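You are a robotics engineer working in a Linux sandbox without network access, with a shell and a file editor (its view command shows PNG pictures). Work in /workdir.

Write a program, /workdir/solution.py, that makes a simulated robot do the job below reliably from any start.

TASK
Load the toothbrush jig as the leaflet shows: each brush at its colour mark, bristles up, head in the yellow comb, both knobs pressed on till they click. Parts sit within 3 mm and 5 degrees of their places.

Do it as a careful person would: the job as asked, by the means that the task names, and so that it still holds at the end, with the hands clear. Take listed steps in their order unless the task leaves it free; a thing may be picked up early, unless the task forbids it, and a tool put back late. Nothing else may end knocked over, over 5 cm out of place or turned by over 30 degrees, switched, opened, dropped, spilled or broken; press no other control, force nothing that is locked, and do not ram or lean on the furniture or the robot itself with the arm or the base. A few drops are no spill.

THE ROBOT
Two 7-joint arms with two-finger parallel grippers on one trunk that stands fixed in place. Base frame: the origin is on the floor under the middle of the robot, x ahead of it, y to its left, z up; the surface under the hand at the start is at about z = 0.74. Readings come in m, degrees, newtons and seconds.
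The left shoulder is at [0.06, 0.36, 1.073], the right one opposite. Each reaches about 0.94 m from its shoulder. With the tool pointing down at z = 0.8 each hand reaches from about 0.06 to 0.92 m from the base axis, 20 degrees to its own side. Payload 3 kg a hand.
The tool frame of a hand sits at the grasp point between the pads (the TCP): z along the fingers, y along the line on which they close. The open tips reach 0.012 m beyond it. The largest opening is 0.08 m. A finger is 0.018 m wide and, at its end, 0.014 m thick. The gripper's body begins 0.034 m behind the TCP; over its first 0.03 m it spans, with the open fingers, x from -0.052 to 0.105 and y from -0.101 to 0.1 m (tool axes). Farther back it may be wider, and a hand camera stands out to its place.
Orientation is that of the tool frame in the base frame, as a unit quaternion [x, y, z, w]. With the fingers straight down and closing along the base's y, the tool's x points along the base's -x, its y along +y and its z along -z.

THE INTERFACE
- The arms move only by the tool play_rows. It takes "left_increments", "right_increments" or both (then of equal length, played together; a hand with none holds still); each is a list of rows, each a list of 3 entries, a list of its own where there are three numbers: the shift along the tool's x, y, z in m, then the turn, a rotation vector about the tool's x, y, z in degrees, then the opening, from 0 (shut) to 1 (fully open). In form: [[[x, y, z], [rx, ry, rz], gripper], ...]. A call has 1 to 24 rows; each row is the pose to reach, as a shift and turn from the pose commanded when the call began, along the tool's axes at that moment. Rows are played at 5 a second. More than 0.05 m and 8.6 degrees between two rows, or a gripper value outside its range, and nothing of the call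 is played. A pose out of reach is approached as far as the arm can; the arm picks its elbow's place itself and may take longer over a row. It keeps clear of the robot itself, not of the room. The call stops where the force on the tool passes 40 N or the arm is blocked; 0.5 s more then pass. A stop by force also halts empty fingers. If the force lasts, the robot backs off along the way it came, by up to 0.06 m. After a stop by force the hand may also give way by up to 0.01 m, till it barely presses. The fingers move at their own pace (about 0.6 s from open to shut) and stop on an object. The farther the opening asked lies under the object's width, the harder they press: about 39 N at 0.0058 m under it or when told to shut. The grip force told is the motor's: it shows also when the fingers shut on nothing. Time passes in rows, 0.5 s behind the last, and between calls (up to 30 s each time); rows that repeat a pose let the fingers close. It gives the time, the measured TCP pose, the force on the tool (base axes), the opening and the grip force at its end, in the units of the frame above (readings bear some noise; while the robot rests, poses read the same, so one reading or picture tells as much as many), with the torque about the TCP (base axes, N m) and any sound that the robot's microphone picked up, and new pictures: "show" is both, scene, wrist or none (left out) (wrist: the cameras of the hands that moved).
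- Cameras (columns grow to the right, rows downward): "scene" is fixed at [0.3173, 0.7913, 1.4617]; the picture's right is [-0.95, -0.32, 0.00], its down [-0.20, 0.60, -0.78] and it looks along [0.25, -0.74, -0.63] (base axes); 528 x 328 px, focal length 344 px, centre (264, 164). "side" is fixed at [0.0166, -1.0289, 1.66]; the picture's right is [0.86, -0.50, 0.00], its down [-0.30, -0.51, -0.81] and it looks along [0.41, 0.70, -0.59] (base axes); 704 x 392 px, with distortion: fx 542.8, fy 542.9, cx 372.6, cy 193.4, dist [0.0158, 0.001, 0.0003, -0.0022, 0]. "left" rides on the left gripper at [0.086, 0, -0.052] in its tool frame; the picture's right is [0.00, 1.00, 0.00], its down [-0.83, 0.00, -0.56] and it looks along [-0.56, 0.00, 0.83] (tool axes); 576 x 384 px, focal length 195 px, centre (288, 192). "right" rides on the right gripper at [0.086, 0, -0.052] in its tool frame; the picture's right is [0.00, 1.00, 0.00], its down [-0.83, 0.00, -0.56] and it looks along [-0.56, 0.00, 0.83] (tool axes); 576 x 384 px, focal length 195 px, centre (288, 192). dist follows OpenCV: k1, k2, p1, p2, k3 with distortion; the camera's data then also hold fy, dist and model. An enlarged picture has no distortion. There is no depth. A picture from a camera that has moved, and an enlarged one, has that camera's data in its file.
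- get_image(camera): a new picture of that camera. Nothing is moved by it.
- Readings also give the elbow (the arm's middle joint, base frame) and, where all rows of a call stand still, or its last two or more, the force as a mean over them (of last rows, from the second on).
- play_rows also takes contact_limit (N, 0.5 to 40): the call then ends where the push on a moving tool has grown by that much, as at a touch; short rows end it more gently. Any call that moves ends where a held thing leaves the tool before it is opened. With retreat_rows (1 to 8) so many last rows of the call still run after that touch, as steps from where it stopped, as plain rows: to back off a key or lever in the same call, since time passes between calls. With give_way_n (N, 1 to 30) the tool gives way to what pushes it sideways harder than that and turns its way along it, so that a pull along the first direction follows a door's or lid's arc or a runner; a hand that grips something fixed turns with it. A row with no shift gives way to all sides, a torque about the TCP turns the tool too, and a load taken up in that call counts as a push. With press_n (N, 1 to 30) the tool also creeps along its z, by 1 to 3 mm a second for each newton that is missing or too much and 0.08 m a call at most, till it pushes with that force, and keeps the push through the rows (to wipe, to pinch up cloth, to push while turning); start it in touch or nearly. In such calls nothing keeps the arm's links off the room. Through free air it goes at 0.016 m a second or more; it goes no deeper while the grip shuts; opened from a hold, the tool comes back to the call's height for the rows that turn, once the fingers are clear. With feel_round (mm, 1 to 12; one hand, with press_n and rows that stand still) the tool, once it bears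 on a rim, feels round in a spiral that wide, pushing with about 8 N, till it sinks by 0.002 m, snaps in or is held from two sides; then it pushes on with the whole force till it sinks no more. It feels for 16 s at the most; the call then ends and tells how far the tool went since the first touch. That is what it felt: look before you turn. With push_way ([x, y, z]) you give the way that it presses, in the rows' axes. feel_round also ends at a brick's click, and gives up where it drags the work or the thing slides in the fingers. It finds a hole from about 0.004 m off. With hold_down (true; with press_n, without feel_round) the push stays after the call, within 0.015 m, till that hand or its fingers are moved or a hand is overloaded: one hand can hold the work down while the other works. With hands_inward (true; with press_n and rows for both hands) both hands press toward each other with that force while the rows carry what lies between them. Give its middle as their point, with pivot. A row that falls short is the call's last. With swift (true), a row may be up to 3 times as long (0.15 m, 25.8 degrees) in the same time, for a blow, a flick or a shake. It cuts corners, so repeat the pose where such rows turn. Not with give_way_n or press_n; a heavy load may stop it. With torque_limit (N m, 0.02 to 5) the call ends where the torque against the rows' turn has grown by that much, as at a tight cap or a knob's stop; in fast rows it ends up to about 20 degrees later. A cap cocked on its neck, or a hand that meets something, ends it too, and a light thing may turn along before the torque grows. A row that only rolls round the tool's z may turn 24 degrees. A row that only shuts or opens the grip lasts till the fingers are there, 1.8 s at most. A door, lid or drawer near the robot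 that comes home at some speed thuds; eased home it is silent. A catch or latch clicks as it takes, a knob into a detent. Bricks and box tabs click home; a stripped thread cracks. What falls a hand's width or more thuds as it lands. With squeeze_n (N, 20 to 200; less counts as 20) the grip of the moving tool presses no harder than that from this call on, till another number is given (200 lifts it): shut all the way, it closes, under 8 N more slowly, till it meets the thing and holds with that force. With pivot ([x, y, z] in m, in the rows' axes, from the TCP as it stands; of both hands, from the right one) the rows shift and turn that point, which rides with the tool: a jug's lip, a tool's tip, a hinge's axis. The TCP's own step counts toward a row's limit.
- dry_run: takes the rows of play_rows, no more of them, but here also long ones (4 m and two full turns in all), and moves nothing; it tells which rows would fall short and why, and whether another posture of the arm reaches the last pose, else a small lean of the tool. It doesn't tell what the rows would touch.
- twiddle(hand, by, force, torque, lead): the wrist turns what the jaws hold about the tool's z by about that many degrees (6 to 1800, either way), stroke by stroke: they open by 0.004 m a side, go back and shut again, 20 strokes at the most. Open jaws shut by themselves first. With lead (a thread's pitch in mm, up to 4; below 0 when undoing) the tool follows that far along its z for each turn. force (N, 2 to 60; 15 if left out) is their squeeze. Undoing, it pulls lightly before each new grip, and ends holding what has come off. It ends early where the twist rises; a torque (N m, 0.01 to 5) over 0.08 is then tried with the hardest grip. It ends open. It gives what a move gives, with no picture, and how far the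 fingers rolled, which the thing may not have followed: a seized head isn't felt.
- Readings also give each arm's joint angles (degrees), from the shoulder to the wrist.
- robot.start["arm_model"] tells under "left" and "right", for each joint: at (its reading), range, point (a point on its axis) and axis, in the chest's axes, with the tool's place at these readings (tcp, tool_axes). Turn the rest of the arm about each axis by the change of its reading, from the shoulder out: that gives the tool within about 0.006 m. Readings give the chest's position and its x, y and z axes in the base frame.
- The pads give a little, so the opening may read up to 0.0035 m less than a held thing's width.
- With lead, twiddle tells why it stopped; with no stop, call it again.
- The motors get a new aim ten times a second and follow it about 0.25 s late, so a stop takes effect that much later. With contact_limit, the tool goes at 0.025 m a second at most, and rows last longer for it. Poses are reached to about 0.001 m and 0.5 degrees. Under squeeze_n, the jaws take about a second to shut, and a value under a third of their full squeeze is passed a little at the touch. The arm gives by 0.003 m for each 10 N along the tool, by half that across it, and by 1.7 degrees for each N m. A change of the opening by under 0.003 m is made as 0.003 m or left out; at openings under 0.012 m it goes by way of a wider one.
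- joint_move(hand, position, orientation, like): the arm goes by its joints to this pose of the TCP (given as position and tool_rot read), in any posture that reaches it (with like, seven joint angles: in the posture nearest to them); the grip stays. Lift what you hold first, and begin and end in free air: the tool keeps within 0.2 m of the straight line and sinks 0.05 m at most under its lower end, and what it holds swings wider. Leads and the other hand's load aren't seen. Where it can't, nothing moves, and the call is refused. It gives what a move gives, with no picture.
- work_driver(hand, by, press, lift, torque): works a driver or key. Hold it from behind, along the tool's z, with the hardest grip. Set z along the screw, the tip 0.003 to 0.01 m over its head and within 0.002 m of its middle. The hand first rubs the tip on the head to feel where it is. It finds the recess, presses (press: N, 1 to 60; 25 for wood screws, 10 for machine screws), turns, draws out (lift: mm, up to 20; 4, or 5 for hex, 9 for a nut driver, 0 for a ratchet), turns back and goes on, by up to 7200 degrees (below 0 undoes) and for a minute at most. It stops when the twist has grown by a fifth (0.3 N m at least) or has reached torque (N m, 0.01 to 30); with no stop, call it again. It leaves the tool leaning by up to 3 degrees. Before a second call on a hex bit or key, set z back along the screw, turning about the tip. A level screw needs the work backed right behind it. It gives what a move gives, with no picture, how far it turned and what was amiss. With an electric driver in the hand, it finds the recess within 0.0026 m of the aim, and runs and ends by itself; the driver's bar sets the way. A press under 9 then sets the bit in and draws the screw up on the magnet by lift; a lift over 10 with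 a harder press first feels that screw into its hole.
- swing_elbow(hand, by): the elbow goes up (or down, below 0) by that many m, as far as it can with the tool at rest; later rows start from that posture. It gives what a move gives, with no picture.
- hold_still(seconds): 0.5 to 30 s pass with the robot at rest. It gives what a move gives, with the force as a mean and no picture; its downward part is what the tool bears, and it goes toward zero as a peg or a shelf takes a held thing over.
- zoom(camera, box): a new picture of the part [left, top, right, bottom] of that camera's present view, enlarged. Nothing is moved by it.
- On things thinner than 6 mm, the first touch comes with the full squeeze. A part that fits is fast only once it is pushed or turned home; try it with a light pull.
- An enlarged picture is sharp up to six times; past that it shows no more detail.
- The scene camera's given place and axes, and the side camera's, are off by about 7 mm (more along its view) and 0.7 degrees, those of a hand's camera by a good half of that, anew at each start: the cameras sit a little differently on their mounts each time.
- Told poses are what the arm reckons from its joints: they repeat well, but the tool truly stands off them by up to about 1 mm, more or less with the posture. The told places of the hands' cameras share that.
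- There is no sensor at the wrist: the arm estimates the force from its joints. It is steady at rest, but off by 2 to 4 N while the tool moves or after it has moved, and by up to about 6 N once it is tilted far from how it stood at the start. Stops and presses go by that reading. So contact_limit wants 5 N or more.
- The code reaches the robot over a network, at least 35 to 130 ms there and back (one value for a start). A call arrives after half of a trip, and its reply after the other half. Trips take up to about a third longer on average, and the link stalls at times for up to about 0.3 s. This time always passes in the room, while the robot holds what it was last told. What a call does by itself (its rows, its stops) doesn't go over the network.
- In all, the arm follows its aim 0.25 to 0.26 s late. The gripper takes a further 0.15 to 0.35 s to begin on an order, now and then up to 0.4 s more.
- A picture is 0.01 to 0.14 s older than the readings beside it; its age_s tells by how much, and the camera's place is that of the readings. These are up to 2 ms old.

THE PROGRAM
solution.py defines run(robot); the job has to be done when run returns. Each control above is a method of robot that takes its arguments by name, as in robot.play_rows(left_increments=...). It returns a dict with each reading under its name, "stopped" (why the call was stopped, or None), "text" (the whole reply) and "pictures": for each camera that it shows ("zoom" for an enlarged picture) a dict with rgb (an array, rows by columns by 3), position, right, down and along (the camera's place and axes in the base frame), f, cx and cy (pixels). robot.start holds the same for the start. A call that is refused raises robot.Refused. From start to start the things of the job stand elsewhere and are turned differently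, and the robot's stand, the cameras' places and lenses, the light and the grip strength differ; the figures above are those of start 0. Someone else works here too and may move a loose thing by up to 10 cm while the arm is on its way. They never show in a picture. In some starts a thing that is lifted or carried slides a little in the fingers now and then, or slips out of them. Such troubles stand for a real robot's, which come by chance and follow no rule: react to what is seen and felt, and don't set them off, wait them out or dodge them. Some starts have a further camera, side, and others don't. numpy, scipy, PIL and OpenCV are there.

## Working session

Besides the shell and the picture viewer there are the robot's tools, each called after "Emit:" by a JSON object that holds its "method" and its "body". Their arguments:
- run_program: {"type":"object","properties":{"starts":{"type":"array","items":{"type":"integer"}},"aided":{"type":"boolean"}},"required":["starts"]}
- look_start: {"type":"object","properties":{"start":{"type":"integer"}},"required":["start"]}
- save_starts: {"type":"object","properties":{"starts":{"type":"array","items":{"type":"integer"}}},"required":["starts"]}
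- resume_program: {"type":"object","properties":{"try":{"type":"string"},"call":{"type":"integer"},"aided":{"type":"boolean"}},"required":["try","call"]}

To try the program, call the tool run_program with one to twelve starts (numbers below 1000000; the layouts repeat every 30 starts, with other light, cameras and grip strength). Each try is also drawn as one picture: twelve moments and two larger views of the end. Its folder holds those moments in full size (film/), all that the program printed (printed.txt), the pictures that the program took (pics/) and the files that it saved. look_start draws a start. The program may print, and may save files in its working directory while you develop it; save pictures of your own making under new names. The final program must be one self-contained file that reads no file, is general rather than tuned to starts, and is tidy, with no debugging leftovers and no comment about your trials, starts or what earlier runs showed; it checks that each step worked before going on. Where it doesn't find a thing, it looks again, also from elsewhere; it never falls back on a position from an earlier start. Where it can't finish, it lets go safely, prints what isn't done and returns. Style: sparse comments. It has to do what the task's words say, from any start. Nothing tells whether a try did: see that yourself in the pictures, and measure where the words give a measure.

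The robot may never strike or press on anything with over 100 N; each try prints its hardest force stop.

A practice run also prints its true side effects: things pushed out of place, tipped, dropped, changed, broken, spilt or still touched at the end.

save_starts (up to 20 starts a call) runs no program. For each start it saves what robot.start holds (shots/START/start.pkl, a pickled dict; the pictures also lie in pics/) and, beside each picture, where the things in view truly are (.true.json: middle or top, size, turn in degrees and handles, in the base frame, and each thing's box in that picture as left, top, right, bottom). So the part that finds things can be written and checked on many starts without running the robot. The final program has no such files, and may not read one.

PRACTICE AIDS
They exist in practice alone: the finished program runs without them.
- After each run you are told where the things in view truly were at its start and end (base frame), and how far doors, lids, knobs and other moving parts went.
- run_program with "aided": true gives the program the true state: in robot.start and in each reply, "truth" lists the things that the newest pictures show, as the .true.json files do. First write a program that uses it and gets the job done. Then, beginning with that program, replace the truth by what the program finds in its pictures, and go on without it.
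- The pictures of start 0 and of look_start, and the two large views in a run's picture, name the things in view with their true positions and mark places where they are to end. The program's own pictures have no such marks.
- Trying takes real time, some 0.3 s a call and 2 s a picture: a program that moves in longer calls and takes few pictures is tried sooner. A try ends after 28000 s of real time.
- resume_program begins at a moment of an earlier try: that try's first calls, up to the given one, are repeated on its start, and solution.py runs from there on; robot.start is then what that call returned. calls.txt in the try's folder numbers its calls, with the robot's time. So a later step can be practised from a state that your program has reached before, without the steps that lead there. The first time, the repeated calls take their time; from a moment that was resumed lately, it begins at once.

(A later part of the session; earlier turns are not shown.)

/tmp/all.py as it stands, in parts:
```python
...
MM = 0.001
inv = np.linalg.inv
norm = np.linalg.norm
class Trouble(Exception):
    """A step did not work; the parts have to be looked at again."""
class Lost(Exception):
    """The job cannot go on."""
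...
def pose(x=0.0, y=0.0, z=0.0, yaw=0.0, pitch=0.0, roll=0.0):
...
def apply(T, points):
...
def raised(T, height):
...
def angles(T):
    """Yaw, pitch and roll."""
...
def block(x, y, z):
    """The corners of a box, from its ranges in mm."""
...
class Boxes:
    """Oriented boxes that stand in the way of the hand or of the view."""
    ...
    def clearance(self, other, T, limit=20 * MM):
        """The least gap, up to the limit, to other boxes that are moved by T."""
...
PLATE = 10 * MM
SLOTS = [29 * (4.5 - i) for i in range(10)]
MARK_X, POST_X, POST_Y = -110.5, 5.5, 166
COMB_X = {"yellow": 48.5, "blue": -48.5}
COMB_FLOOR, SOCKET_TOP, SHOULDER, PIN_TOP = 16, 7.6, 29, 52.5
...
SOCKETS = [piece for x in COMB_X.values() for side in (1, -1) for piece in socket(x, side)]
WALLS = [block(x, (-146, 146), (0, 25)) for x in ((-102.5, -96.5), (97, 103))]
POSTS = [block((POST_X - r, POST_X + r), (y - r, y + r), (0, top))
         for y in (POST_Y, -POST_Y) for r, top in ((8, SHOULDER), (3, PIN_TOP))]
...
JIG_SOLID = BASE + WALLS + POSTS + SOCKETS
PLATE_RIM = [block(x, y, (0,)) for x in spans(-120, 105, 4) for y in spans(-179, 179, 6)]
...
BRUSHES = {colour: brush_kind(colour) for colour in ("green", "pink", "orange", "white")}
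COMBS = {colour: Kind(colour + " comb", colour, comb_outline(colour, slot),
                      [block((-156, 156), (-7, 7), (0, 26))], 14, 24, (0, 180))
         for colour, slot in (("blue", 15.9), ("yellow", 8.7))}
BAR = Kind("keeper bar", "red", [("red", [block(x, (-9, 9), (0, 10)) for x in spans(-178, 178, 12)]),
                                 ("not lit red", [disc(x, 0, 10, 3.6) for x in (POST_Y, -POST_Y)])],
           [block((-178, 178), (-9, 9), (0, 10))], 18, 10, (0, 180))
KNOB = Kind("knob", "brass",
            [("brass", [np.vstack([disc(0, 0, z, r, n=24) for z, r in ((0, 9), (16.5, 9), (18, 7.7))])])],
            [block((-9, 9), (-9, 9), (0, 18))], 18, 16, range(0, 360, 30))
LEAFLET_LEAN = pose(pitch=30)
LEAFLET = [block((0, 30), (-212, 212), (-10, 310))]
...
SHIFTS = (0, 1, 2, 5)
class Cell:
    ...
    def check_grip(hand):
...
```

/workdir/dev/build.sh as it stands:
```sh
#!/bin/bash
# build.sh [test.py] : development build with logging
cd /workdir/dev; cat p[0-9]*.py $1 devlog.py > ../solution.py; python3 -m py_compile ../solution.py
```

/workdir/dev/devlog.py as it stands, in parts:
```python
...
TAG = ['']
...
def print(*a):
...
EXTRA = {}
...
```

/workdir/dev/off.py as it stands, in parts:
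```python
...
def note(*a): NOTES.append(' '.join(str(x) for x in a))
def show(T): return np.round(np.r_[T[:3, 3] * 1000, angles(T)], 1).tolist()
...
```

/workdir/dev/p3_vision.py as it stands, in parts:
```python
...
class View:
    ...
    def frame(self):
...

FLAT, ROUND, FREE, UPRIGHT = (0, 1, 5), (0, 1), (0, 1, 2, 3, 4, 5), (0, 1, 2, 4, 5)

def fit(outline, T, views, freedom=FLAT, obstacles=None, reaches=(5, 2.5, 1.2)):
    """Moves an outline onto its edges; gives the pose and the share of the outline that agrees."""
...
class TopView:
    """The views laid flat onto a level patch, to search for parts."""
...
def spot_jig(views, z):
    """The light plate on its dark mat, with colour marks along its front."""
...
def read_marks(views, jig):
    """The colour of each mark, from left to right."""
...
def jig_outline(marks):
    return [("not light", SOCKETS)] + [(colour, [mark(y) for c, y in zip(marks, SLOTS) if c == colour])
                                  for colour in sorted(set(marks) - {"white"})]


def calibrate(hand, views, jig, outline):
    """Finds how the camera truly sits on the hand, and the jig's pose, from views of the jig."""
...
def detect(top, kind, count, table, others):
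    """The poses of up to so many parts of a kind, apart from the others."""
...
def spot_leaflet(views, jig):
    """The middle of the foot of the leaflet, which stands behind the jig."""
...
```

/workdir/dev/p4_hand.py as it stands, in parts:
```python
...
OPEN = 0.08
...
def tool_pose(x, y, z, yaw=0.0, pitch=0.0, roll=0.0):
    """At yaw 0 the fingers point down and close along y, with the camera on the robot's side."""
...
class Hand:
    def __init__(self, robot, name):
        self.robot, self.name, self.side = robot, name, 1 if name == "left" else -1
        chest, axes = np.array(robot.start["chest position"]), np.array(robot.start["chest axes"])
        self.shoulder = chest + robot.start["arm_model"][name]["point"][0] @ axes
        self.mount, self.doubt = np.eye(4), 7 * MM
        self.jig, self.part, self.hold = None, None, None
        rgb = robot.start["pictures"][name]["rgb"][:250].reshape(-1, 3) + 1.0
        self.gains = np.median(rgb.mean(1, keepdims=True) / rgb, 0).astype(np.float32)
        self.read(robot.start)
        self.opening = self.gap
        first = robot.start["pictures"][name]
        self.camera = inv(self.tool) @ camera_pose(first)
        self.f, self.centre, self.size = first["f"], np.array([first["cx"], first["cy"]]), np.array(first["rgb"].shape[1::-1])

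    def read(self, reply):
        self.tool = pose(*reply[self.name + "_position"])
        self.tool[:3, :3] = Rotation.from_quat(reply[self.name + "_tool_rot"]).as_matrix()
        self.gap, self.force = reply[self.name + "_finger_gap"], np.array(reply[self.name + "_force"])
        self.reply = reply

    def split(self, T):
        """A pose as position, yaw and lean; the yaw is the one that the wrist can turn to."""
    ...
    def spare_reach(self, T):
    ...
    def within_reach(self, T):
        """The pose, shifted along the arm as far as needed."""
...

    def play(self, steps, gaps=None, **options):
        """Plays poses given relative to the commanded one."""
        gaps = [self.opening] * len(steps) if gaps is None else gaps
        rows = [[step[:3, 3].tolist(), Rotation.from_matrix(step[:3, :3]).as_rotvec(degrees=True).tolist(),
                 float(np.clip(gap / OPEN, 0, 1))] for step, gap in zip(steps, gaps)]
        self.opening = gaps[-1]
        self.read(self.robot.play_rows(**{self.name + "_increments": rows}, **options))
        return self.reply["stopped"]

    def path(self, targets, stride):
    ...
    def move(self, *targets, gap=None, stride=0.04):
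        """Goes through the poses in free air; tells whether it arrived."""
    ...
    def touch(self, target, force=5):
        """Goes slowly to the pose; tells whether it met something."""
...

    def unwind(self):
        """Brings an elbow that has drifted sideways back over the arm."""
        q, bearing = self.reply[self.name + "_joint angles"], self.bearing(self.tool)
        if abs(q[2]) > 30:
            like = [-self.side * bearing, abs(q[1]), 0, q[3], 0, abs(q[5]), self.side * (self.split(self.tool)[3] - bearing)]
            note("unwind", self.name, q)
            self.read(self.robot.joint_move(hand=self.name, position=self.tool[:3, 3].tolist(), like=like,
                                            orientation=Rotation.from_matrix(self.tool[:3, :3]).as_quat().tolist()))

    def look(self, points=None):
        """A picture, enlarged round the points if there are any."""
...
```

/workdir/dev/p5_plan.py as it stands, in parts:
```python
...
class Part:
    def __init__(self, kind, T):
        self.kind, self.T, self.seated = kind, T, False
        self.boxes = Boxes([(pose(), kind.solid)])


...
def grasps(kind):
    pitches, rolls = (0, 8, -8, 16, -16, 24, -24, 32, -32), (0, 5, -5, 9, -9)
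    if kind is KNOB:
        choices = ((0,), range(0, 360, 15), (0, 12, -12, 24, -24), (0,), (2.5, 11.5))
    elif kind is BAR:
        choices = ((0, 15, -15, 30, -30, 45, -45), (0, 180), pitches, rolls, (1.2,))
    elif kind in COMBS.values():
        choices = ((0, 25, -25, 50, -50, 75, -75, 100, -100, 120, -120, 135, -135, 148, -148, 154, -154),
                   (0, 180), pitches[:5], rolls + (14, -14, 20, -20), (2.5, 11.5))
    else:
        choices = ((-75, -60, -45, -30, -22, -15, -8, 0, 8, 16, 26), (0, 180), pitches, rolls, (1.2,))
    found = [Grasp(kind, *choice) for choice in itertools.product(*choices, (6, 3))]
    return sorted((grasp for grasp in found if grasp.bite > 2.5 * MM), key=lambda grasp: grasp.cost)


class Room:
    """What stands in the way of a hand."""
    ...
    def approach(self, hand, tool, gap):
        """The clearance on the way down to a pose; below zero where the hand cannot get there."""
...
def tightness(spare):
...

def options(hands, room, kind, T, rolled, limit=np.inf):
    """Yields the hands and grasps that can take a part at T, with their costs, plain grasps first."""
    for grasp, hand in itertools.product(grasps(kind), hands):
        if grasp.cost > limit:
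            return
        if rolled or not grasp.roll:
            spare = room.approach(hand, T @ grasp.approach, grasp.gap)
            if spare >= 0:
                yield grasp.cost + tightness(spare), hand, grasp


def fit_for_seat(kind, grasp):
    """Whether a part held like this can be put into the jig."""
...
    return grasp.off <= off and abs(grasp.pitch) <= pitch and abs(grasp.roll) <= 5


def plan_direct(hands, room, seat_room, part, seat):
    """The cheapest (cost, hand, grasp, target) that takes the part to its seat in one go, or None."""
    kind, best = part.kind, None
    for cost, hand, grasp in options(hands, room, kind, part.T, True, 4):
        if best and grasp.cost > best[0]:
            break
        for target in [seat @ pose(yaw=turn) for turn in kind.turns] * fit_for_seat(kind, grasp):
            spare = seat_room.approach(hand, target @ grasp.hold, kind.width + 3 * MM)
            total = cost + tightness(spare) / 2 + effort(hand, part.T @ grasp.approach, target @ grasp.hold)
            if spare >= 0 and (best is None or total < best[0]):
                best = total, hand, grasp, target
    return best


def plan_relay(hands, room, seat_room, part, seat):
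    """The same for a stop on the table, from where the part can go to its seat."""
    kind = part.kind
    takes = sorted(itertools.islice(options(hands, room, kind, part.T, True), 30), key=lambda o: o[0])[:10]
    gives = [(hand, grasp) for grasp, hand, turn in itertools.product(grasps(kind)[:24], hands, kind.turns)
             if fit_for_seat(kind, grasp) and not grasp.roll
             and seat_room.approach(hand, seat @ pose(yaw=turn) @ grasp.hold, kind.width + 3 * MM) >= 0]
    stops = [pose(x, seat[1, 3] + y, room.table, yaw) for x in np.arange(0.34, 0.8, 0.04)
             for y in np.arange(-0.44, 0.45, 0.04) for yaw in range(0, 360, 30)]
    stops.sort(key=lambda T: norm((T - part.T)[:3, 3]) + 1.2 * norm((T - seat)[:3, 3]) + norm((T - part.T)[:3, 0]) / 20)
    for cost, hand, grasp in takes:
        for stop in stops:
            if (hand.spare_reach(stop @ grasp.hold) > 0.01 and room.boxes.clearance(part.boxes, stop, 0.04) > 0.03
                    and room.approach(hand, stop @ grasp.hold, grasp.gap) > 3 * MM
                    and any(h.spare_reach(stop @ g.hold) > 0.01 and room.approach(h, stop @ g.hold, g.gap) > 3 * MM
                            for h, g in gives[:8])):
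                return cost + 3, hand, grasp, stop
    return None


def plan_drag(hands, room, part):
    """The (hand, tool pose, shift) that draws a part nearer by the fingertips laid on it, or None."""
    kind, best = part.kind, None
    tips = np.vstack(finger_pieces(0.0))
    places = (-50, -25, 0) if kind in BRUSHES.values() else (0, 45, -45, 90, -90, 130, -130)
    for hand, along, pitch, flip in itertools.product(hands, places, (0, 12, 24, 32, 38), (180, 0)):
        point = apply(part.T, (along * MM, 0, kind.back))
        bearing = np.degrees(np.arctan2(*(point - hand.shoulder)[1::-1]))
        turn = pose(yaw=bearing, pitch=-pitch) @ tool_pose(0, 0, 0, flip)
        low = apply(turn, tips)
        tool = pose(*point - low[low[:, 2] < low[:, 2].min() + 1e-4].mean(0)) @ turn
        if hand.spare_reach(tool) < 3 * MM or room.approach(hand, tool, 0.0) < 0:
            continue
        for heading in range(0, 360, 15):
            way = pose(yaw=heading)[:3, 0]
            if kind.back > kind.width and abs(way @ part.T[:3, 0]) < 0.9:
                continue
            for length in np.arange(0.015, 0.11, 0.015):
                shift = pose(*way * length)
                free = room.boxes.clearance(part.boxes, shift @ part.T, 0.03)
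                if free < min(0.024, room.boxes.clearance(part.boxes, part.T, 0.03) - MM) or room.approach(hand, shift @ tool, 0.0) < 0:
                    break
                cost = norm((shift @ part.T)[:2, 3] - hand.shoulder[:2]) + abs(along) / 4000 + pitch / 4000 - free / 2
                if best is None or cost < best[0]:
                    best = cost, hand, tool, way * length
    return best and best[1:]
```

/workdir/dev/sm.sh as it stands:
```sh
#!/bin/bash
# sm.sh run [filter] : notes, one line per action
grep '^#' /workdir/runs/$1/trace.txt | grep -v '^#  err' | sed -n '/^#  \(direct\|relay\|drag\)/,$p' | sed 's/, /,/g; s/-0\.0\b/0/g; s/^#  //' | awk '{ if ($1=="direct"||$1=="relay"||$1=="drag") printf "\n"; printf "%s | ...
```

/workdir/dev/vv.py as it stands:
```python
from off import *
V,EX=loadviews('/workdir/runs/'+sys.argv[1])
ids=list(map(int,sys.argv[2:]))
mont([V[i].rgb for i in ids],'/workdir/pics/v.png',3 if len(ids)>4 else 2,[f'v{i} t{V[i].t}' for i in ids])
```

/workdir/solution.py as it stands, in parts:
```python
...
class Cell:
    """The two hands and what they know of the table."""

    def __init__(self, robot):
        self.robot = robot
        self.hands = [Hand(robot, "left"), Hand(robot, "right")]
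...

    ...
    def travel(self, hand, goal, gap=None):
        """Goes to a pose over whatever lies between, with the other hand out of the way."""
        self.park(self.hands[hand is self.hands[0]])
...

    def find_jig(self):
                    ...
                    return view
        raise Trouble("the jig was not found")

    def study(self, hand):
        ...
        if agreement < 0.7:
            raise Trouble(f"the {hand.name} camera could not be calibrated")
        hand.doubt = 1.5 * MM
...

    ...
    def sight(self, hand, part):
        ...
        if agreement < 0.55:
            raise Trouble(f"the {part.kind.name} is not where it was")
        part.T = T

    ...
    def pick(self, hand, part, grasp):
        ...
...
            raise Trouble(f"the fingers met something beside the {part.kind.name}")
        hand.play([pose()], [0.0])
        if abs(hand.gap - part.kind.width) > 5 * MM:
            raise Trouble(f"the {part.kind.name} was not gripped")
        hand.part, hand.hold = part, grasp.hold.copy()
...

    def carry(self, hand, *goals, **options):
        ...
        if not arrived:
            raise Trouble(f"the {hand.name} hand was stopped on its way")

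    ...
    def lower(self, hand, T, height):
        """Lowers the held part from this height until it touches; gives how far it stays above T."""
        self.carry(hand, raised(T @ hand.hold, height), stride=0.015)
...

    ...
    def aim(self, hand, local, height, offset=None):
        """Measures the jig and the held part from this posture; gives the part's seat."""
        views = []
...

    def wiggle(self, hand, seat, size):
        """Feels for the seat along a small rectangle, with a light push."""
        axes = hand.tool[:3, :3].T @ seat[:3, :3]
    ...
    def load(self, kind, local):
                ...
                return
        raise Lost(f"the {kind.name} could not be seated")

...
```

```bash
cd /workdir/dev; cp p6_job.py p6_old.txt; python3 - <<'E'
s=open('p5_plan.py').read()
s=s.replace("135, -135, 148, -148, 154, -154),","135, -135, 148, -148),")
s=s.replace("choices = ((0, 15, -15, 30, -30, 45, -45), (0, 180), pitches, rolls, (1.2,))","choices = ((0, 12, -12, 25, -25), (0, 180), pitches, rolls[:3], (1.2,))")
s=s.replace('''        self.kind, self.T, self.seated = kind, T, False
''','''        self.kind, self.T, self.seat = kind, T, None
''')
s=s.replace('''    off, pitch = (30, 16) if kind is BAR else (25, 8) if kind in COMBS.values() else (40, 32)
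''','''    off, pitch = (25, 16) if kind is BAR else (25, 8) if kind in COMBS.values() else (40, 32)
''')
a=s.index('def plan_relay'); b=s.index('def plan_drag')
s=s[:a]+'''def plan_stop(hands, room, seat_room, part, seat, hand, hold):
    """A free place on the table for a held part, from where it can be taken to its seat, or None."""
    kind = part.kind
    gives = [(other, grasp) for grasp, other, turn in itertools.product(grasps(kind)[:24], hands, kind.turns)
             if fit_for_seat(kind, grasp) and not grasp.roll
             and seat_room.approach(other, seat @ pose(yaw=turn) @ grasp.hold, kind.width + 3 * MM) >= 0]
    stops = [pose(x, seat[1, 3] + y, room.table, yaw) for x in np.arange(0.38, 0.8, 0.04)
             for y in np.arange(-0.44, 0.45, 0.04) for yaw in range(0, 360, 30)]
    stops.sort(key=lambda T: norm((T - part.T)[:3, 3]) + 1.2 * norm((T - seat)[:3, 3]) + norm((T - part.T)[:3, 0]) / 20)
    for stop in stops:
        if (hand.spare_reach(stop @ hold) > 0.02 and room.boxes.clearance(part.boxes, stop, 0.04) > 0.03
                and room.approach(hand, stop @ hold, kind.width + 12 * MM) > 3 * MM
                and any(h.spare_reach(stop @ g.hold) > 0.02 and room.approach(h, stop @ g.hold, g.gap) > 3 * MM
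                        for h, g in gives[:8])):
            return stop
    return None


def plan_relay(hands, room, seat_room, part, seat):
    """The (hand, grasp, stop) that takes the part to a better place on the table, or None."""
    takes = sorted(itertools.islice(options(hands, room, part.kind, part.T), 30), key=lambda option: option[0])
    for _, hand, grasp in takes[:10]:
        stop = plan_stop(hands, room, seat_room, part, seat, hand, grasp.hold)
        if stop is not None:
            return hand, grasp, stop
    return None


'''+s[b:]
s=s.replace("def options(hands, room, kind, T, rolled, limit=np.inf):","def options(hands, room, kind, T, limit=np.inf):")
s=s.replace('''        if rolled or not grasp.roll:
            spare = room.approach(hand, T @ grasp.approach, grasp.gap)
            if spare >= 0:
                yield grasp.cost + tightness(spare), hand, grasp
''','''        spare = room.approach(hand, T @ grasp.approach, grasp.gap)
        if spare >= 0:
            yield grasp.cost + tightness(spare), hand, grasp
''')
s=s.replace("options(hands, room, kind, part.T, True, 4)","options(hands, room, kind, part.T, 4)")
open('p5_plan.py','w').write(s)

s=open('p4_hand.py').read()
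s=s.replace('''        self.jig, self.part, self.hold = None, None, None
''','''        self.jig, self.part, self.hold, self.clicks = None, None, None, 0
''')
s=s.replace('''        self.reply = reply
''','''        self.reply = reply
        self.clicks += "snap" in reply["text"].partition("heard")[2] or "click" in reply["text"].partition("heard")[2]
''')
s=s.replace('''    def unwind(self):''','''    def press(self, force, shifts=((0, 0, 0),) * 6, **options):
        """Pushes down with a force while it goes through shifts in the base frame."""
        axes = self.tool[:3, :3].T
        self.play([pose(*axes @ shift) for shift in shifts], press_n=force, push_way=(-axes[:, 2]).tolist(), **options)

    def grip(self, gap):
        self.play([pose()], gap)

    def unwind(self):''')
s=s.replace('''    def play(self, steps, gaps=None, **options):
        """Plays poses given relative to the commanded one."""
        gaps = [self.opening] * len(steps) if gaps is None else gaps
        rows = [[step[:3, 3].tolist(), Rotation.from_matrix(step[:3, :3]).as_rotvec(degrees=True).tolist(),
                 float(np.clip(gap / OPEN, 0, 1))] for step, gap in zip(steps, gaps)]
        self.opening = gaps[-1]
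''','''    def play(self, steps, gap=None, **options):
        """Plays poses given relative to the present one."""
        self.opening = self.opening if gap is None else gap
        rows = [[step[:3, 3].tolist(), Rotation.from_matrix(step[:3, :3]).as_rotvec(degrees=True).tolist(),
                 float(np.clip(self.opening / OPEN, 0, 1))] for step in steps]
''')
open('p4_hand.py','w').write(s)
E
cat > p6_job.py <<'E'
# ---------------------------------------------------------------- the job

HOVER = 55 * MM
TABLE_GUESS = 0.74


class Cell:
    """The two hands and what they know of the table."""

    def __init__(self, robot):
        self.hands = [Hand(robot, "left"), Hand(robot, "right")]
        self.jig, self.marks, self.fixed, self.parts = None, [], [], []

    @property
    def table(self):
        return self.jig[2, 3] - PLATE

    def seated(self, kinds):
        return [part for part in self.parts if part.seat is not None and part.kind in kinds]

    def loose(self, kind):
        return [part for part in self.parts if part.seat is None and part.kind is kind]

    def things(self, *without):
        return [(part.T, part.kind.solid) for part in self.parts if part not in without]

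    def room(self, *without):
        return Room(self.table, self.fixed + self.things(*without))

    def rooms(self, part):
        """What is in the way of taking a part, and of seating it: the fingers fit between the brushes."""
        return self.room(part), self.room(part, *self.seated(BRUSHES.values()))

    def cover(self, *without):
        return Boxes([(self.jig, WALLS + POSTS)] + self.things(*without))

    # Moving about

    def park(self, hand):
        goal = tool_pose(0.48, 0.64 * hand.side, hand.shoulder[2] - 0.12)
        if norm((hand.tool - goal)[:3, 3]) > 0.02:
            rise = hand.within_reach(raised(hand.tool, np.clip(goal[2, 3] - 0.05 - hand.tool[2, 3], 0, 0.12)))
            self.carry(hand, rise, goal)
            hand.unwind()

    def carry(self, hand, *goals, **options):
        arrived = hand.move(*goals, **options)
        hand.check_grip()
        if not arrived:
            raise Trouble(f"the {hand.name} hand was stopped on its way")

    def travel(self, hand, goal, gap=None):
        """Goes to a pose over whatever lies between, with the other hand out of the way."""
        self.park(self.hands[hand is self.hands[0]])
        room, load = self.room(hand.part), hand.part and (hand.part.boxes, inv(hand.hold))
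        width = round(max(hand.gap, gap or 0), 3)
        ends = min(12 * MM, *(room.spare(T, width, load) - 0.5 * MM for T in (hand.tool, goal)))
        for height in self.table + np.array((0, 70, 85, 100, 120, 150, 200)) * MM:
            way = [raised(T, max(0.0, height - T[2, 3])) for T in (hand.tool, goal)]
            if all(room.spare(T, width, load) > ends for T in hand.path(way, 0.012)[len(hand.path(way[:1], 0.012)):]):
                break
        self.carry(hand, *way, goal, gap=gap)
        hand.unwind()

    # Looking

    def find_jig(self):
        hand = self.hands[0]
        self.park(self.hands[1])
        for x, y in ((0.58, 0.08), (0.62, -0.05), (0.6, 0.25), (0.48, 0.05)):
            self.carry(hand, tool_pose(x, y, TABLE_GUESS + 0.26), gap=OPEN)
            view = hand.look()
            jig = spot_jig([view], TABLE_GUESS + PLATE)
            if jig is not None:
                self.jig, agreement = fit([("light", PLATE_RIM), ("not light", SOCKETS)], jig, [view], FLAT, None, (8, 4, 2))
                self.marks = read_marks([view], self.jig)
                note("jig", show(self.jig), agreement, self.marks)
                if agreement > 0.4:
                    return
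        raise Lost("the jig was not found")

    def study(self, hand):
        """Calibrates a hand's camera on the jig."""
        s, (x, y, z), views = hand.side, self.jig[:3, 3], []
        self.park(self.hands[hand is self.hands[0]])
        for extra in (0.0, 0.03):
            for T, ends in ((tool_pose(x - 0.01, y + 0.05 * s, z + 0.15), (1, -1)),
                            (tool_pose(x - 0.05, y + 0.05 * s, z + 0.13, 60 * s), (s,)),
                            (tool_pose(x - 0.08, y + 0.10 * s, z + 0.12, 0, -25), (s,)),
                            (tool_pose(x - 0.05, y + 0.14 * s, z + 0.14, -45 * s, 20), (s,)),
                            (tool_pose(x + 0.05, y + 0.13 * s, z + 0.14, -90 * s), (s, -s))):
                self.carry(hand, hand.within_reach(raised(T, extra)), gap=OPEN)
                views += [hand.look(apply(self.jig, block((-125, 70), (60 * e, 185 * e), (0,)))) for e in ends]
            hand.jig, agreement = calibrate(hand, views, self.jig, jig_outline(self.marks))
            note(hand.name, show(hand.jig), agreement, show(hand.mount))
            if agreement > 0.7:
                hand.doubt = 1.5 * MM
                return views
        raise Lost(f"the {hand.name} camera could not be calibrated")

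    def overview(self, hand, shift=0.0):
        """Views of a hand's side of the table."""
        s, (x, y, z), views = hand.side, self.jig[:3, 3] + (shift, shift * hand.side, shift), []
        self.park(self.hands[hand is self.hands[0]])
        for T in (tool_pose(x + 0.05, y + 0.13 * s, z + 0.14, -90 * s), tool_pose(x + 0.06, y + 0.28 * s, z + 0.25),
                  tool_pose(x - 0.22, y + 0.2 * s, z + 0.25)):
            T = hand.within_reach(T)
            self.carry(hand, hand.within_reach(raised(hand.tool, max(0.0, z + 0.13 - hand.tool[2, 3]))), T, gap=OPEN)
            views.append(hand.look())
        return views

    def take_stock(self, views):
        """Finds the parts that are not in the jig yet."""
        self.parts = [part for part in self.parts if part.seat is not None]
        top = TopView(views, (0.63, self.jig[1, 3]), (0.4, 0.68), self.cover())
        wanted = [kind for kind, _ in self.steps()]
        for kind in (*COMBS.values(), BAR, *BRUSHES.values(), KNOB):
            count = wanted.count(kind) - len(self.seated([kind]))
            if count:
                found = detect(top, kind, count, self.table, [(self.jig, JIG_SOLID)] + self.things())
                self.parts += [Part(kind, T) for T in found]
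        return len(self.parts) == len(wanted)

    def survey(self, views=None):
        views = views or [view for hand in self.hands for view in self.overview(hand)]
        if not self.take_stock(views):
            self.take_stock(views + [view for hand in self.hands[::-1] for view in self.overview(hand, 0.06)])

    def prepare(self):
        self.find_jig()
        views = []
        for hand in self.hands:
            self.study(hand)
            views += self.overview(hand)
        self.jig = self.hands[0].jig.copy()
        self.jig[:3, 3] = np.mean([hand.jig[:3, 3] for hand in self.hands], 0)
        self.fixed = [(self.jig, JIG_SOLID)]
        leaflet = spot_leaflet(views, self.jig)
        if leaflet is None:
            leaflet = spot_leaflet(views + self.overview(self.hands[1], 0.06), self.jig)
        if leaflet is not None:
            self.fixed.append((leaflet @ LEAFLET_LEAN, LEAFLET))
        self.survey(views)

    def seek(self, part):
        """Looks for a part round the place where it is expected."""
        (x, y), views = part.T[:2, 3], []
        hand = self.hands[int(y < self.jig[1, 3] / 2)]
        for ahead in sorted((-0.13, 0.05), key=lambda d: abs(x + d - hand.tool[0, 3])):
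            self.travel(hand, hand.within_reach(tool_pose(min(x, 0.8) + ahead, y, self.table + 0.22)), OPEN)
            views.append(hand.look())
        top = TopView(views, (x, y), (part.kind.half + 0.08,) * 2, self.cover(part))
        found = detect(top, part.kind, 1, self.table, [(self.jig, JIG_SOLID)] + self.things(part))
        if not found:
            raise Trouble(f"the {part.kind.name} is not where it should be")
        part.T = found[0]

    def sight(self, hand, part, tool, gap):
        """Goes over a loose part and measures it from close by; the bar is also seen from over a hole."""
        views, over = [], raised(tool, HOVER)
        if part.kind is BAR:
            way = part.T[:3, 0] * np.sign(part.T[:3, 0] @ tool[:3, 0])
            for T in (pose(*way * shift) @ over for shift in (0.11, 0.08, -0.13, -0.09)):
                if not views and self.room().approach(hand, T, gap) >= 0:
                    self.travel(hand, T, gap)
                    views.append(hand.look(apply(part.T, BAR.corners)))
        self.travel(hand, over, gap)
        views.append(hand.look(apply(part.T, part.kind.corners)))
        part.T[2, 3] = hand.jig[2, 3] - PLATE
        T, agreement = fit(part.kind.outline, part.T, views, ROUND if part.kind is KNOB else FLAT, self.cover(part),
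                           (10, 5, 2.5, 1.2))
        note("sight", part.kind.name, round(agreement, 2), show(T), show(inv(part.T) @ T))
        if agreement < 0.6:
            raise Trouble(f"the {part.kind.name} is not where it was")
        part.T = T

    def gauge(self, hand):
        """Measures how the part sits in the hand, as far as the camera can tell; gives the view."""
        kind, T = hand.part.kind, hand.tool @ inv(hand.hold)
        view = hand.look()
        if kind is not KNOB:
            S, agreement = fit(kind.outline, T, [view], UPRIGHT[kind is BAR:], None, (7, 3, 1.5, 1))
            note("gauge", kind.name, round(agreement, 2), show(inv(T) @ S))
            T, hand.hold = S, inv(S) @ hand.tool
        view.own.append((T, kind.solid))
        return view

    def aim(self, hand, local, height, offset=None):
        """Measures the jig and the held part from this posture; gives the part's seat."""
        views = []
        if offset is not None:
            self.travel(hand, hand.within_reach(pose(*offset) @ raised(hand.jig @ local @ hand.hold, height)))
            views.append(self.gauge(hand))
        self.travel(hand, raised(hand.jig @ local @ hand.hold, height))
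        views.append(self.gauge(hand))
        combs = self.seated(COMBS.values()) if hand.part.kind in BRUSHES.values() else []
        outline = jig_outline(self.marks) + [(shade, [apply(comb.seat, piece) for piece in pieces])
                                             for comb in combs for shade, pieces in comb.kind.outline[:1]]
        jig, agreement = fit(outline, hand.jig, views, FLAT if offset is None else SHIFTS, self.cover(hand.part, *combs),
                             (2.5, 1.2))
        note("aim", round(agreement, 2), show(inv(hand.jig) @ jig))
        return (jig if agreement > 0.5 else hand.jig) @ local

    def check(self, hand, part):
        """Whether a part lies in its seat."""
        view = hand.look(apply(part.T, part.kind.corners))
        S, agreement = fit(part.kind.outline, part.T, [view], (0, 1, 2) if part.kind is KNOB else UPRIGHT[part.kind is BAR:],
                           None, (5, 2.5, 1.2))
        off = inv(part.T) @ S
        note("check", part.kind.name, round(agreement, 2), show(off))
        return agreement > 0.55 and (np.abs(off[:3, 3]) < 3.5 * MM).all() and (np.abs(angles(off)) < 2).all()

    # Handling

    def pick(self, hand, part, grasp):
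        self.sight(hand, part, part.T @ grasp.approach, grasp.gap + 0.02)
        goal = part.T @ grasp.approach
        self.carry(hand, raised(goal, part.kind.top + 4 * MM), gap=grasp.gap)
        if hand.touch(goal, 7) and hand.tool[2, 3] > goal[2, 3] + 2.5 * MM:
            raise Trouble(f"the fingers met something beside the {part.kind.name}")
        hand.grip(0.0)
        if abs(hand.gap - part.kind.width) > 5 * MM:
            raise Trouble(f"the {part.kind.name} was not gripped")
        x, _, z = apply(inv(goal), hand.tool[:3, 3])
        hand.part, hand.hold = part, grasp.hold @ pose(x, 0, z)
        self.carry(hand, raised(hand.tool, 0.04), stride=0.015)

    def lower(self, hand, T, height):
        """Lowers the held part from this height until it touches; gives how far it stays above T."""
        self.carry(hand, raised(T @ hand.hold, height), stride=0.015)
        hand.touch(raised(T @ hand.hold, -1.5 * MM))
        return hand.height(T)

    def wiggle(self, hand, seat, along, across):
        """Feels for the seat along a small rectangle, with a light push."""
        loop = [(1, -1), (1, -1 / 3), (1, 1 / 3), (1, 1), (-1, 1), (-1, 1 / 3), (-1, -1 / 3), (-1, -1)]
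        hand.press(4, [seat[:3, :3] @ (x * along * MM, y * across * MM, 0) for x, y in loop * 2 + [(0, 0)] * 3])
        return hand.height(seat)

    def release(self, hand, T, slack=5 * MM):
        hand.part.T, hand.part = T, None
        hand.grip(hand.gap + 2 * slack)
        self.carry(hand, raised(hand.tool, 0.025), stride=0.012)
        self.carry(hand, raised(hand.tool, HOVER - 0.025), gap=0.045)

    def put_down(self, hand, T):
        self.gauge(hand)
        self.travel(hand, raised(T @ hand.hold, 0.04))
        self.gauge(hand)
        if self.lower(hand, T, 10 * MM) > 5 * MM:
            raise Trouble(f"something lies under the {hand.part.kind.name}")
        self.release(hand, T)

    def drag(self, hand, part, tool, shift):
        local = inv(part.T) @ tool
        self.sight(hand, part, tool, 0.04)
        tool = part.T @ local
        self.carry(hand, raised(tool, 8 * MM), gap=0.0)
        hand.touch(raised(tool, -4 * MM))
        hand.press(5, np.linspace((0, 0, 0), shift, int(norm(shift) / (6 * MM)) + 2)[1:])
        self.carry(hand, raised(hand.tool, HOVER), gap=0.05)
        part.T = pose(*shift * 0.9) @ part.T
        self.seek(part)

    def insert(self, hand, local):
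        """Lowers the held part into its seat and lets go; tells whether it went in."""
        kind, back = hand.part.kind, (hand.jig @ local @ hand.hold)[:3, 0]
        if kind is KNOB:
            seat = self.aim(hand, local, 24 * MM, (0, 0, 0.04))
            if self.lower(hand, seat, 18 * MM) > 7 * MM:
                hand.press(8, feel_round=4)
            home = hand.height(seat) < 7 * MM
        elif kind is BAR:
            seat = self.aim(hand, local, 36 * MM, back * 0.11 + (0, 0, 0.025))
            home = self.lower(hand, seat, 29 * MM) < 5 * MM
            for along in (0.7, 2, 3.2):
                home = home or self.wiggle(hand, seat, along, 2) < 5 * MM
        elif kind in COMBS.values():
            seat = self.aim(hand, local, 16 * MM, back * 0.09 + hand.jig[:3, :3] @ (-0.8 * local[0, 3], 0, 0.052))
            home = self.lower(hand, seat, 11 * MM) < 1.8 * MM
            for size in (1.3, 1.8, 2.5):
                home = home or self.wiggle(hand, seat, size, 1.5 * size) < 2.2 * MM
        else:
            seat = self.aim(hand, local, 22 * MM)
            home = self.lower(hand, seat, 13 * MM) < 2.5 * MM
        if home:
            self.release(hand, seat, 1.8 * MM if kind in BRUSHES.values() else 4 * MM)
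        else:
            self.carry(hand, raised(hand.tool, 0.025), stride=0.012)
        return home

    def click(self, hand, knob, clicks):
        """Presses a knob on with the shut fingertips."""
        yaw = hand.split(hand.tool)[3]
        top = tool_pose(*apply(knob.T, (0, 0, KNOB.top + 12 * MM)), yaw)
        self.carry(hand, raised(top, 0.03), gap=0.0)
        self.carry(hand, raised(top, 7 * MM), stride=0.012)
        hand.touch(raised(top, -2 * MM))
        for force in (18, 25, 30):
            if hand.clicks == clicks:
                hand.press(force)
        self.carry(hand, raised(top, 0.02), stride=0.01)
        self.carry(hand, raised(top, 0.04), gap=0.045)
        if hand.clicks == clicks:
            raise Trouble("the knob did not click")

    def fit_in(self, hand, part, grasp, target):
        local, clicks = inv(self.jig) @ target, hand.clicks
        self.pick(hand, part, grasp)
        if not (self.insert(hand, local) or self.insert(hand, local)):
            raise Trouble(f"the {part.kind.name} did not go in")
        if part.kind is KNOB:
            self.click(hand, part, clicks)
        if not self.check(hand, part):
            raise Trouble(f"the {part.kind.name} does not lie in its seat")
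        part.seat = local

    def advance(self, parts, seat):
        """Seats one of the parts and says so, or brings one to where it can be taken."""
        for part in parts:
            plan = plan_direct(self.hands, *self.rooms(part), part, seat)
            if plan:
                _, hand, grasp, target = plan
                note("direct", part.kind.name, hand.name, grasp.along, grasp.pitch, grasp.roll, grasp.gap)
                self.fit_in(hand, part, grasp, target)
                return True
        for part in parts:
            plan = plan_relay(self.hands, *self.rooms(part), part, seat)
            if plan:
                hand, grasp, stop = plan
                note("relay", part.kind.name, hand.name, grasp.along, grasp.pitch, grasp.roll, grasp.gap, show(stop))
                self.pick(hand, part, grasp)
                self.put_down(hand, stop)
                return False
        for part in parts:
            plan = plan_drag(self.hands, self.room(part), part)
            if plan:
                hand, tool, shift = plan
                note("drag", part.kind.name, hand.name, show(tool), shift)
                self.drag(hand, part, tool, shift)
                return False
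        raise Trouble("no part for this place is within reach")

    def clear(self, seat):
        """Frees both hands and takes them off the work."""
        for hand in self.hands:
            if hand.part:
                hand.move(raised(hand.tool, 0.04), stride=0.015)
                hand.part.T = hand.tool @ inv(hand.hold)
                stop = plan_stop(self.hands, *self.rooms(hand.part), hand.part, seat, hand, hand.hold)
                if stop is None:
                    raise Lost(f"there is no room to lay the {hand.part.kind.name} down")
                self.put_down(hand, stop)
            elif hand.tool[2, 3] < self.table + 0.09:
                hand.grip(hand.gap + 4 * MM)
                hand.move(raised(hand.tool, HOVER), stride=0.015)

    def load(self, kind, local):
        seat, troubled = self.jig @ local, False
        TAG[0] = kind.name
        for _ in range(12):
            try:
                if troubled:
                    self.clear(seat)
                    self.survey()
                    troubled = False
                parts = sorted(self.loose(kind), key=lambda part: norm((part.T - seat)[:3, 3]) if kind is KNOB else -part.T[1, 3])
                if self.advance(parts, seat):
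                    return
            except Trouble as trouble:
                print(trouble)
                troubled = True
        raise Lost(f"the {kind.name} could not be seated")

    def steps(self):
        yield from ((COMBS[colour], pose(COMB_X[colour] * MM, yaw=90)) for colour in COMBS)
        yield from ((BRUSHES[colour], pose(0, y * MM, COMB_FLOOR * MM)) for colour, y in zip(self.marks, SLOTS))
        yield BAR, pose(POST_X * MM, 0, SHOULDER * MM, 90)
        yield from ((KNOB, pose(POST_X * MM, y * MM, SHOULDER * MM + BAR.top)) for y in (POST_Y, -POST_Y))
E
python3 - <<'E'
s=open('p4_hand.py').read()
s=s.replace('''    def unwind(self):''','''    def check_grip(self):
        if self.part and self.gap < 4 * MM:
            part, self.part = self.part, None
            part.T = self.tool @ inv(self.hold)
            raise Trouble(f"the {part.kind.name} slipped out of the fingers")

    def height(self, T):
        """How far the held part is above a pose."""
        self.check_grip()
        note("off", show(inv(T) @ self.tool @ inv(self.hold)))
        return (inv(T) @ self.tool @ inv(self.hold))[2, 3]

    def unwind(self):''')
open('p4_hand.py','w').write(s)
s=open('p3_vision.py').read()
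s=s.replace("FLAT, ROUND, FREE, UPRIGHT = (0, 1, 5), (0, 1), (0, 1, 2, 3, 4, 5), (0, 1, 2, 4, 5)","ROUND, FLAT, SHIFTS, UPRIGHT, FREE = (0, 1), (0, 1, 5), (0, 1, 2, 5), (0, 1, 2, 4, 5), (0, 1, 2, 3, 4, 5)")
open('p3_vision.py','w').write(s)
E
cat > t_a.py <<'E'


def run(robot):
    c = Cell(robot); c.prepare(); EXTRA.update({h.name: (h.jig, h.mount) for h in c.hands})
    try:
        for kind, local in c.steps():
            c.load(kind, local)
    except Lost as t:
        print('LOST', t)
        return
    for h in c.hands: c.park(h)
E
./build.sh t_a.py
```

```text
(no output)
```

Emit:
{"method": "run_program", "body": {"starts": [3]}}

```text
start 3: the program ran to its end; ended at 655 s after 351 calls; force stops 0; side effects: bj brush is still touched; picture: runs/019_start3/film.png
truly, at the start (base frame, m): handle comb middle [0.434, 0.065, 0.753], turned 109.0 degrees; neck comb middle [0.815, 0.105, 0.753], turned -92.0 degrees; sample toothbrush middle [0.357, 0.33, 0.749], turned 91.0 degrees; sample toothbrush middle [0.45, -0.22, 0.749], turned 129.0 degrees; sample toothbrush middle [0.678, 0.395, 0.749], turned 96.0 degrees; sample toothbrush middle [0.594, -0.179, 0.749], turned 87.0 degrees; sample toothbrush middle [0.818, 0.405, 0.749], turned 89.0 degrees; sample toothbrush middle [0.725, -0.274, 0.749], turned 89.0 degrees; sample toothbrush middle [0.625, 0.47, 0.749], turned -93.0 degrees; sample toothbrush middle [0.864, -0.209, 0.749], turned -61.0 degrees; sample toothbrush middle [0.66, -0.288, 0.749], turned -104.0 degrees; sample toothbrush middle [0.748, 0.462, 0.749], turned -80.0 degrees; keeper bar middle [0.879, 0.16, 0.745], turned -89.0 degrees; push knob middle [0.428, 0.279, 0.749], turned 134.0 degrees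; push knob middle [0.644, -0.108, 0.749], turned 114.0 degrees
truly, at the end (base frame, m): handle comb middle [0.635, 0.1, 0.763], turned 90.0 degrees; neck comb middle [0.732, 0.1, 0.763], turned -90.0 degrees; sample toothbrush middle [0.357, 0.33, 0.749], turned 91.0 degrees; sample toothbrush middle [0.45, -0.22, 0.749], turned 129.0 degrees; sample toothbrush middle [0.678, 0.395, 0.749], turned 96.0 degrees; sample toothbrush middle [0.542, 0.351, 0.762], turned 0.0 degrees; sample toothbrush middle [0.545, 0.351, 0.749], turned -1.0 degrees; sample toothbrush middle [0.725, -0.274, 0.749], turned 89.0 degrees; sample toothbrush middle [0.687, 0.231, 0.775], turned 0.0 degrees; sample toothbrush middle [0.864, -0.209, 0.749], turned -61.0 degrees; sample toothbrush middle [0.66, -0.288, 0.749], turned -104.0 degrees; sample toothbrush middle [0.748, 0.462, 0.749], turned -80.0 degrees; keeper bar middle [0.879, 0.16, 0.745], turned -89.0 degrees; push knob middle [0.428, 0.279, 0.749], turned 134.0 degrees; push knob middle [0.644, -0.108, 0.749], turned 114.0 degrees
the white brush does not lie in its seat
the right hand was stopped on its way
the white brush did not go in
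the white brush did not go in
the white brush did not go in
the left hand was stopped on its way
something lies under the white brush
something lies under the white brush
something lies under the white brush
something lies under the white brush
the left hand was stopped on its way
the left hand was stopped on its way
LOST the white brush could not be seated
real 559 cpu 147
```

```bash
cd /workdir/dev; ./sm.sh 019_start3 | cut -c1-520 | head -12; grep -E "^#  (jig|left|right|leaflet)" ../runs/019_start3/trace.txt
```

```text
direct blue comb left 0 0 0 0.02 | S 0.9 [0.4,-0.4,0.0,0.0,0] | gauge 0.92 [-0.6,-0.4,-0.3,0.0,0.0] | gauge 0.87 [0.0,-0.0,-0.0,0.0,-0.0] | aim 0.99 [0.2,-0.2,0.0,0.0,0] | off [-0.4,-0.0,-0.2,-0.0,0.0,0.2] | check 0.93 [0.9,-0.0,0.6,-0.0,-0.3] | 
relay yellow comb left 75 0 0 0.02 [500.0,180.5,740.8,90.0,0] | S 0.8 [0.4,0.6,0.0,-0.0,0] | gauge 0.92 [-1.3,0.3,1.3,0.0,0.4] | gauge 0.91 [0.9,-0.1,-0.7,0.0,-0.1] | off [-0.8,-0.8,0.0,-0.2,0.0,0.1] | 
direct yellow comb left 0 0 0 0.02 | S 0.79 [-0.2,-1.5,0.0,-0.3,0] | gauge 0.9 [-0.5,-0.3,-0.3,-0.1,0.1] | gauge 0.89 [0.1,-0.0,0.0,0.0,-0.1] | aim 0.75 [0.3,-0.1,0.2,0.0,0] | off [-0.2,0.0,3.5,0.0,-0.3] | off [-0.5,-0.6,-0.3,0,-0.1,-0.2] | check 0.87 [-0.0,-0.8,-0.0,-0.0,-0.2] | 
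direct white left -15 0 0 0.02 | S 0.94 [1.9,0.5,0.0,0.1,0] | gauge 0.87 [0.6,0.4,0.7,-0.0,-1.9] | aim 0.86 [-0.2,0.1,0.0,0.1,0] | off [1.0,0.0,2.3,-0.1,-0.0,-0.1] | check 0.91 [2.5,0.1,0.4,-0.1,-2.5] | ## the white does not lie in its seat | unwind left [-2.2,2.8,-31.5,134.6,1.8,43.2,-35.0] | keeper bar 1.0 0.99 [880.4,160.5,740.8,90.5,0] | pink 0.88 0.67 [677.9,397.0,740.8,96.3,0] | pink 0.83 0.49 [866.3,-211.7,740.8,-61.7,0] | orange 0.97 0.6 [660.7,-290.0,740.8,-104.9,0] | orange 0.93 0.54 [748.6,462.2,740.8,-8
direct white left -15 0 0 0.02 | S 0.88 [-0.9,0.0,0.0,-0.4,0] | gauge 0.76 [1.3,-0.2,1.4,0.0,-0.4] | aim 0.71 [-1.0,-0.5,0.0,-0.2,0] | off [0.2,-0.4,12.6,-0.1,0.1,-0.0] | gauge 0.78 [-0.3,-0.0,0.8,-0.0,-2.9] | aim 0.7 [-0.7,-0.5,0.0,-0.1,0] | off [0.3,-0.5,12.3,0.1,-0.1] | ## the white did not go in | gauge 0.86 [-1.0,-0.0,0.2,-0.1,-1.9] | gauge 0.84 [0.6,-0.0,0.4,-0.0,-0.6] | off [0.0,-0.3,0.5,-0.1,-0.1,0.1] | unwind left [1.2,2.9,-35.0,134.7,2.8,43.0,-35.9] | keeper bar 1.0 0.98 [880.2,160.2,740.8,90.5,0] | pink 
direct white left -15 0 0 0.02 | S 0.95 [0.3,-0.3,0.0,-0.1,0] | gauge 0.85 [0.6,0.2,0.7,-0.4,-2.1] | aim 0.93 [-0.0,0.2,0.0,0.1,0] | off [-0.1,-0.0,11.5,-0.1,-0.2,-0.1] | gauge 0.86 [-0.1,0.0,1.9,0.1,-4.1] | aim 0.84 [-0.0,0.3,0.0,0.1,0] | off [-0.1,-0.6,11.5,-0.0,0.2,0.1] | ## the white did not go in | gauge 0.68 [0.0,0.0,1.8,0.2,-4.6,-0.0] | gauge 0.84 [-0.0,-0.0,0.0,-0.0,0.0] | off [0.0,-0.1,1.6,-0.1,0.2,0.1] | keeper bar 1.0 0.98 [880.3,160.5,740.8,90.5,0] | pink 0.87 0.66 [678.0,396.8,740.8,96.3,0] | pink 0.82
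direct white left -15 0 0 0.02 | S 0.87 [-0.7,-0.7,0.0,-1.2,0] | gauge 0.79 [1.3,-0.1,1.5,0.2,-0.6] | aim 0.78 [-0.7,-0.2,0.0,-0.1,0] | off [0.4,-0.3,12.6,-0.1,0.0,-0.2] | gauge 0.83 [-0.4,-0.0,0.7,-0.0,-3.0] | aim 0.71 [-0.7,-0.6,0.0,-0.1,0] | off [-0.2,0.3,12.1,-0.4,0.0,-0.1] | ## the white did not go in | gauge 0.84 [-1.2,-0.0,0.2,-0.1,-2.1] | unwind left [-33.1,24.7,30.2,138.1,-27.2,28.4,-159.7] | gauge 0.84 [0.6,-0.0,0.4,0.0,-0.5] | ## the left hand was stopped on its way | gauge 0.85 [-1.8,-0.0,0.2,-0.0,-1.9]

#  jig [677.01, 98.97, 750.0, 0.32, -0.0, 0.0] 0.5824 ['white', 'white', 'pink', 'white', 'white', 'white', 'white', 'pink', 'orange', 'orange']
#  left [683.85, 101.08, 750.94, -0.06, -0.0, 0.0] 0.9926 [-0.02, 1.34, 10.26, 0.1, -0.4, -0.31]
#  right [684.18, 100.19, 750.78, 0.01, -0.0, 0.0] 0.998 [-1.72, -2.15, 0.11, 0.14, -0.11, -0.38]
#  leaflet 0.9458000063896179 0.7373 [919.21, 138.09, 740.86, -1.45, -0.0, 0.0]
```

View /workdir/runs/019_start3/film.png

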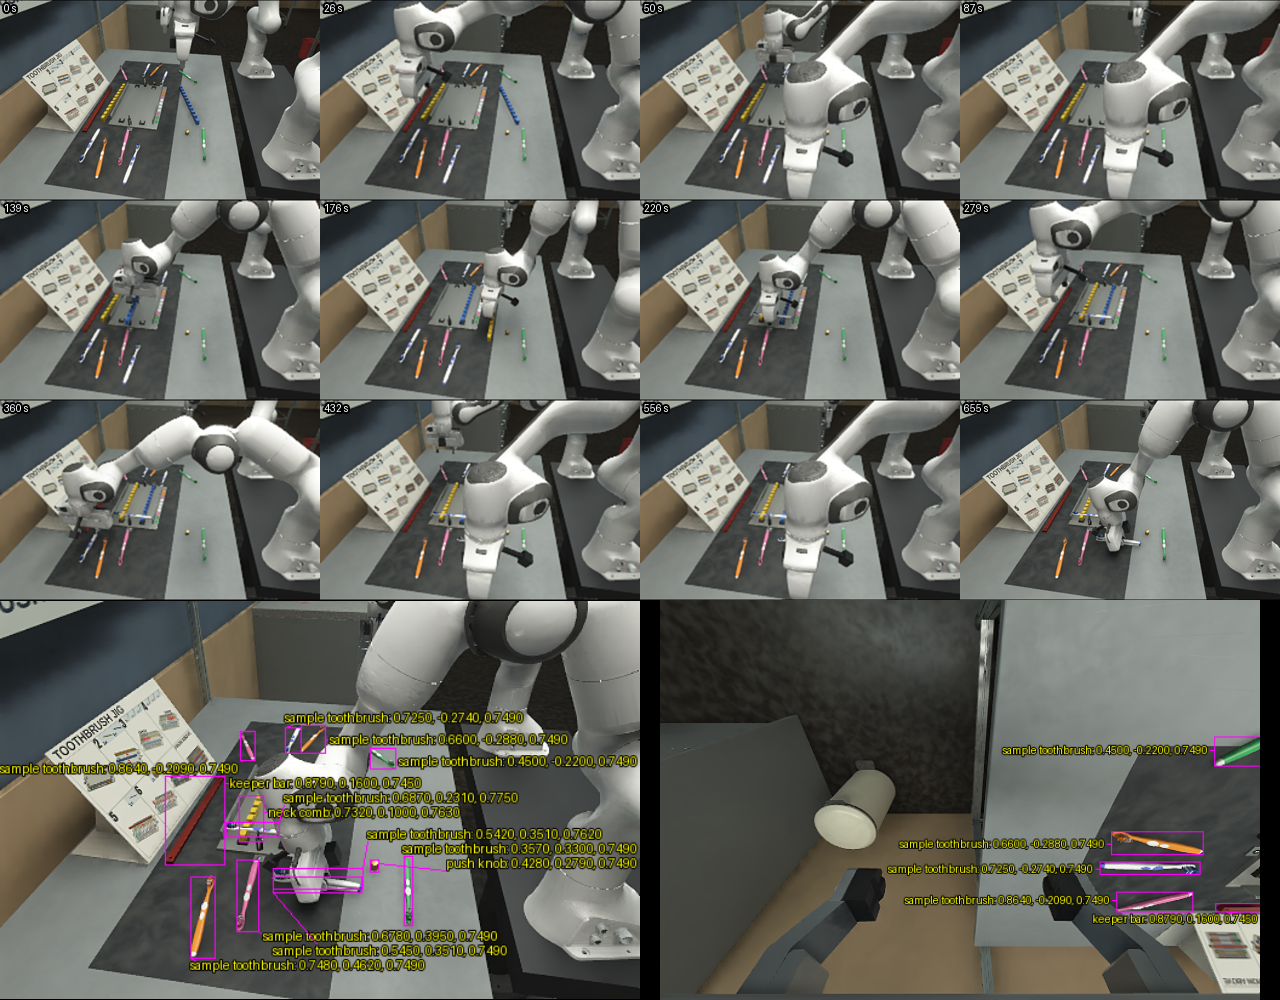

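```bash
cd /workdir/dev; python3 vf.py 019_start3 'white' | tr ' ' '\n' | head -30 | tr '\n' ' '; python3 vv.py 019_start3 0 1 2 3 4 5
```

```text
66:white b/3/v24/0.92 69:white b/3/v24/0.84 85:white b/3/v38/0.94 86:white b/5/v39/0.87 88:white b/5/v40/0.91 94:white b/3/v46/0.80 95:white b/3/v42/0.87 96:white b/3/v46/0.60 104:white b/3/v52/0.81 105:white b/3/v48/0.87 106:white b/3/v52/0.66 114:white b/3/v56/0.93 115:white b/3/v51/0.82 116:white b/3/v53/0.71 119:white b/3/v59/0.88 
```

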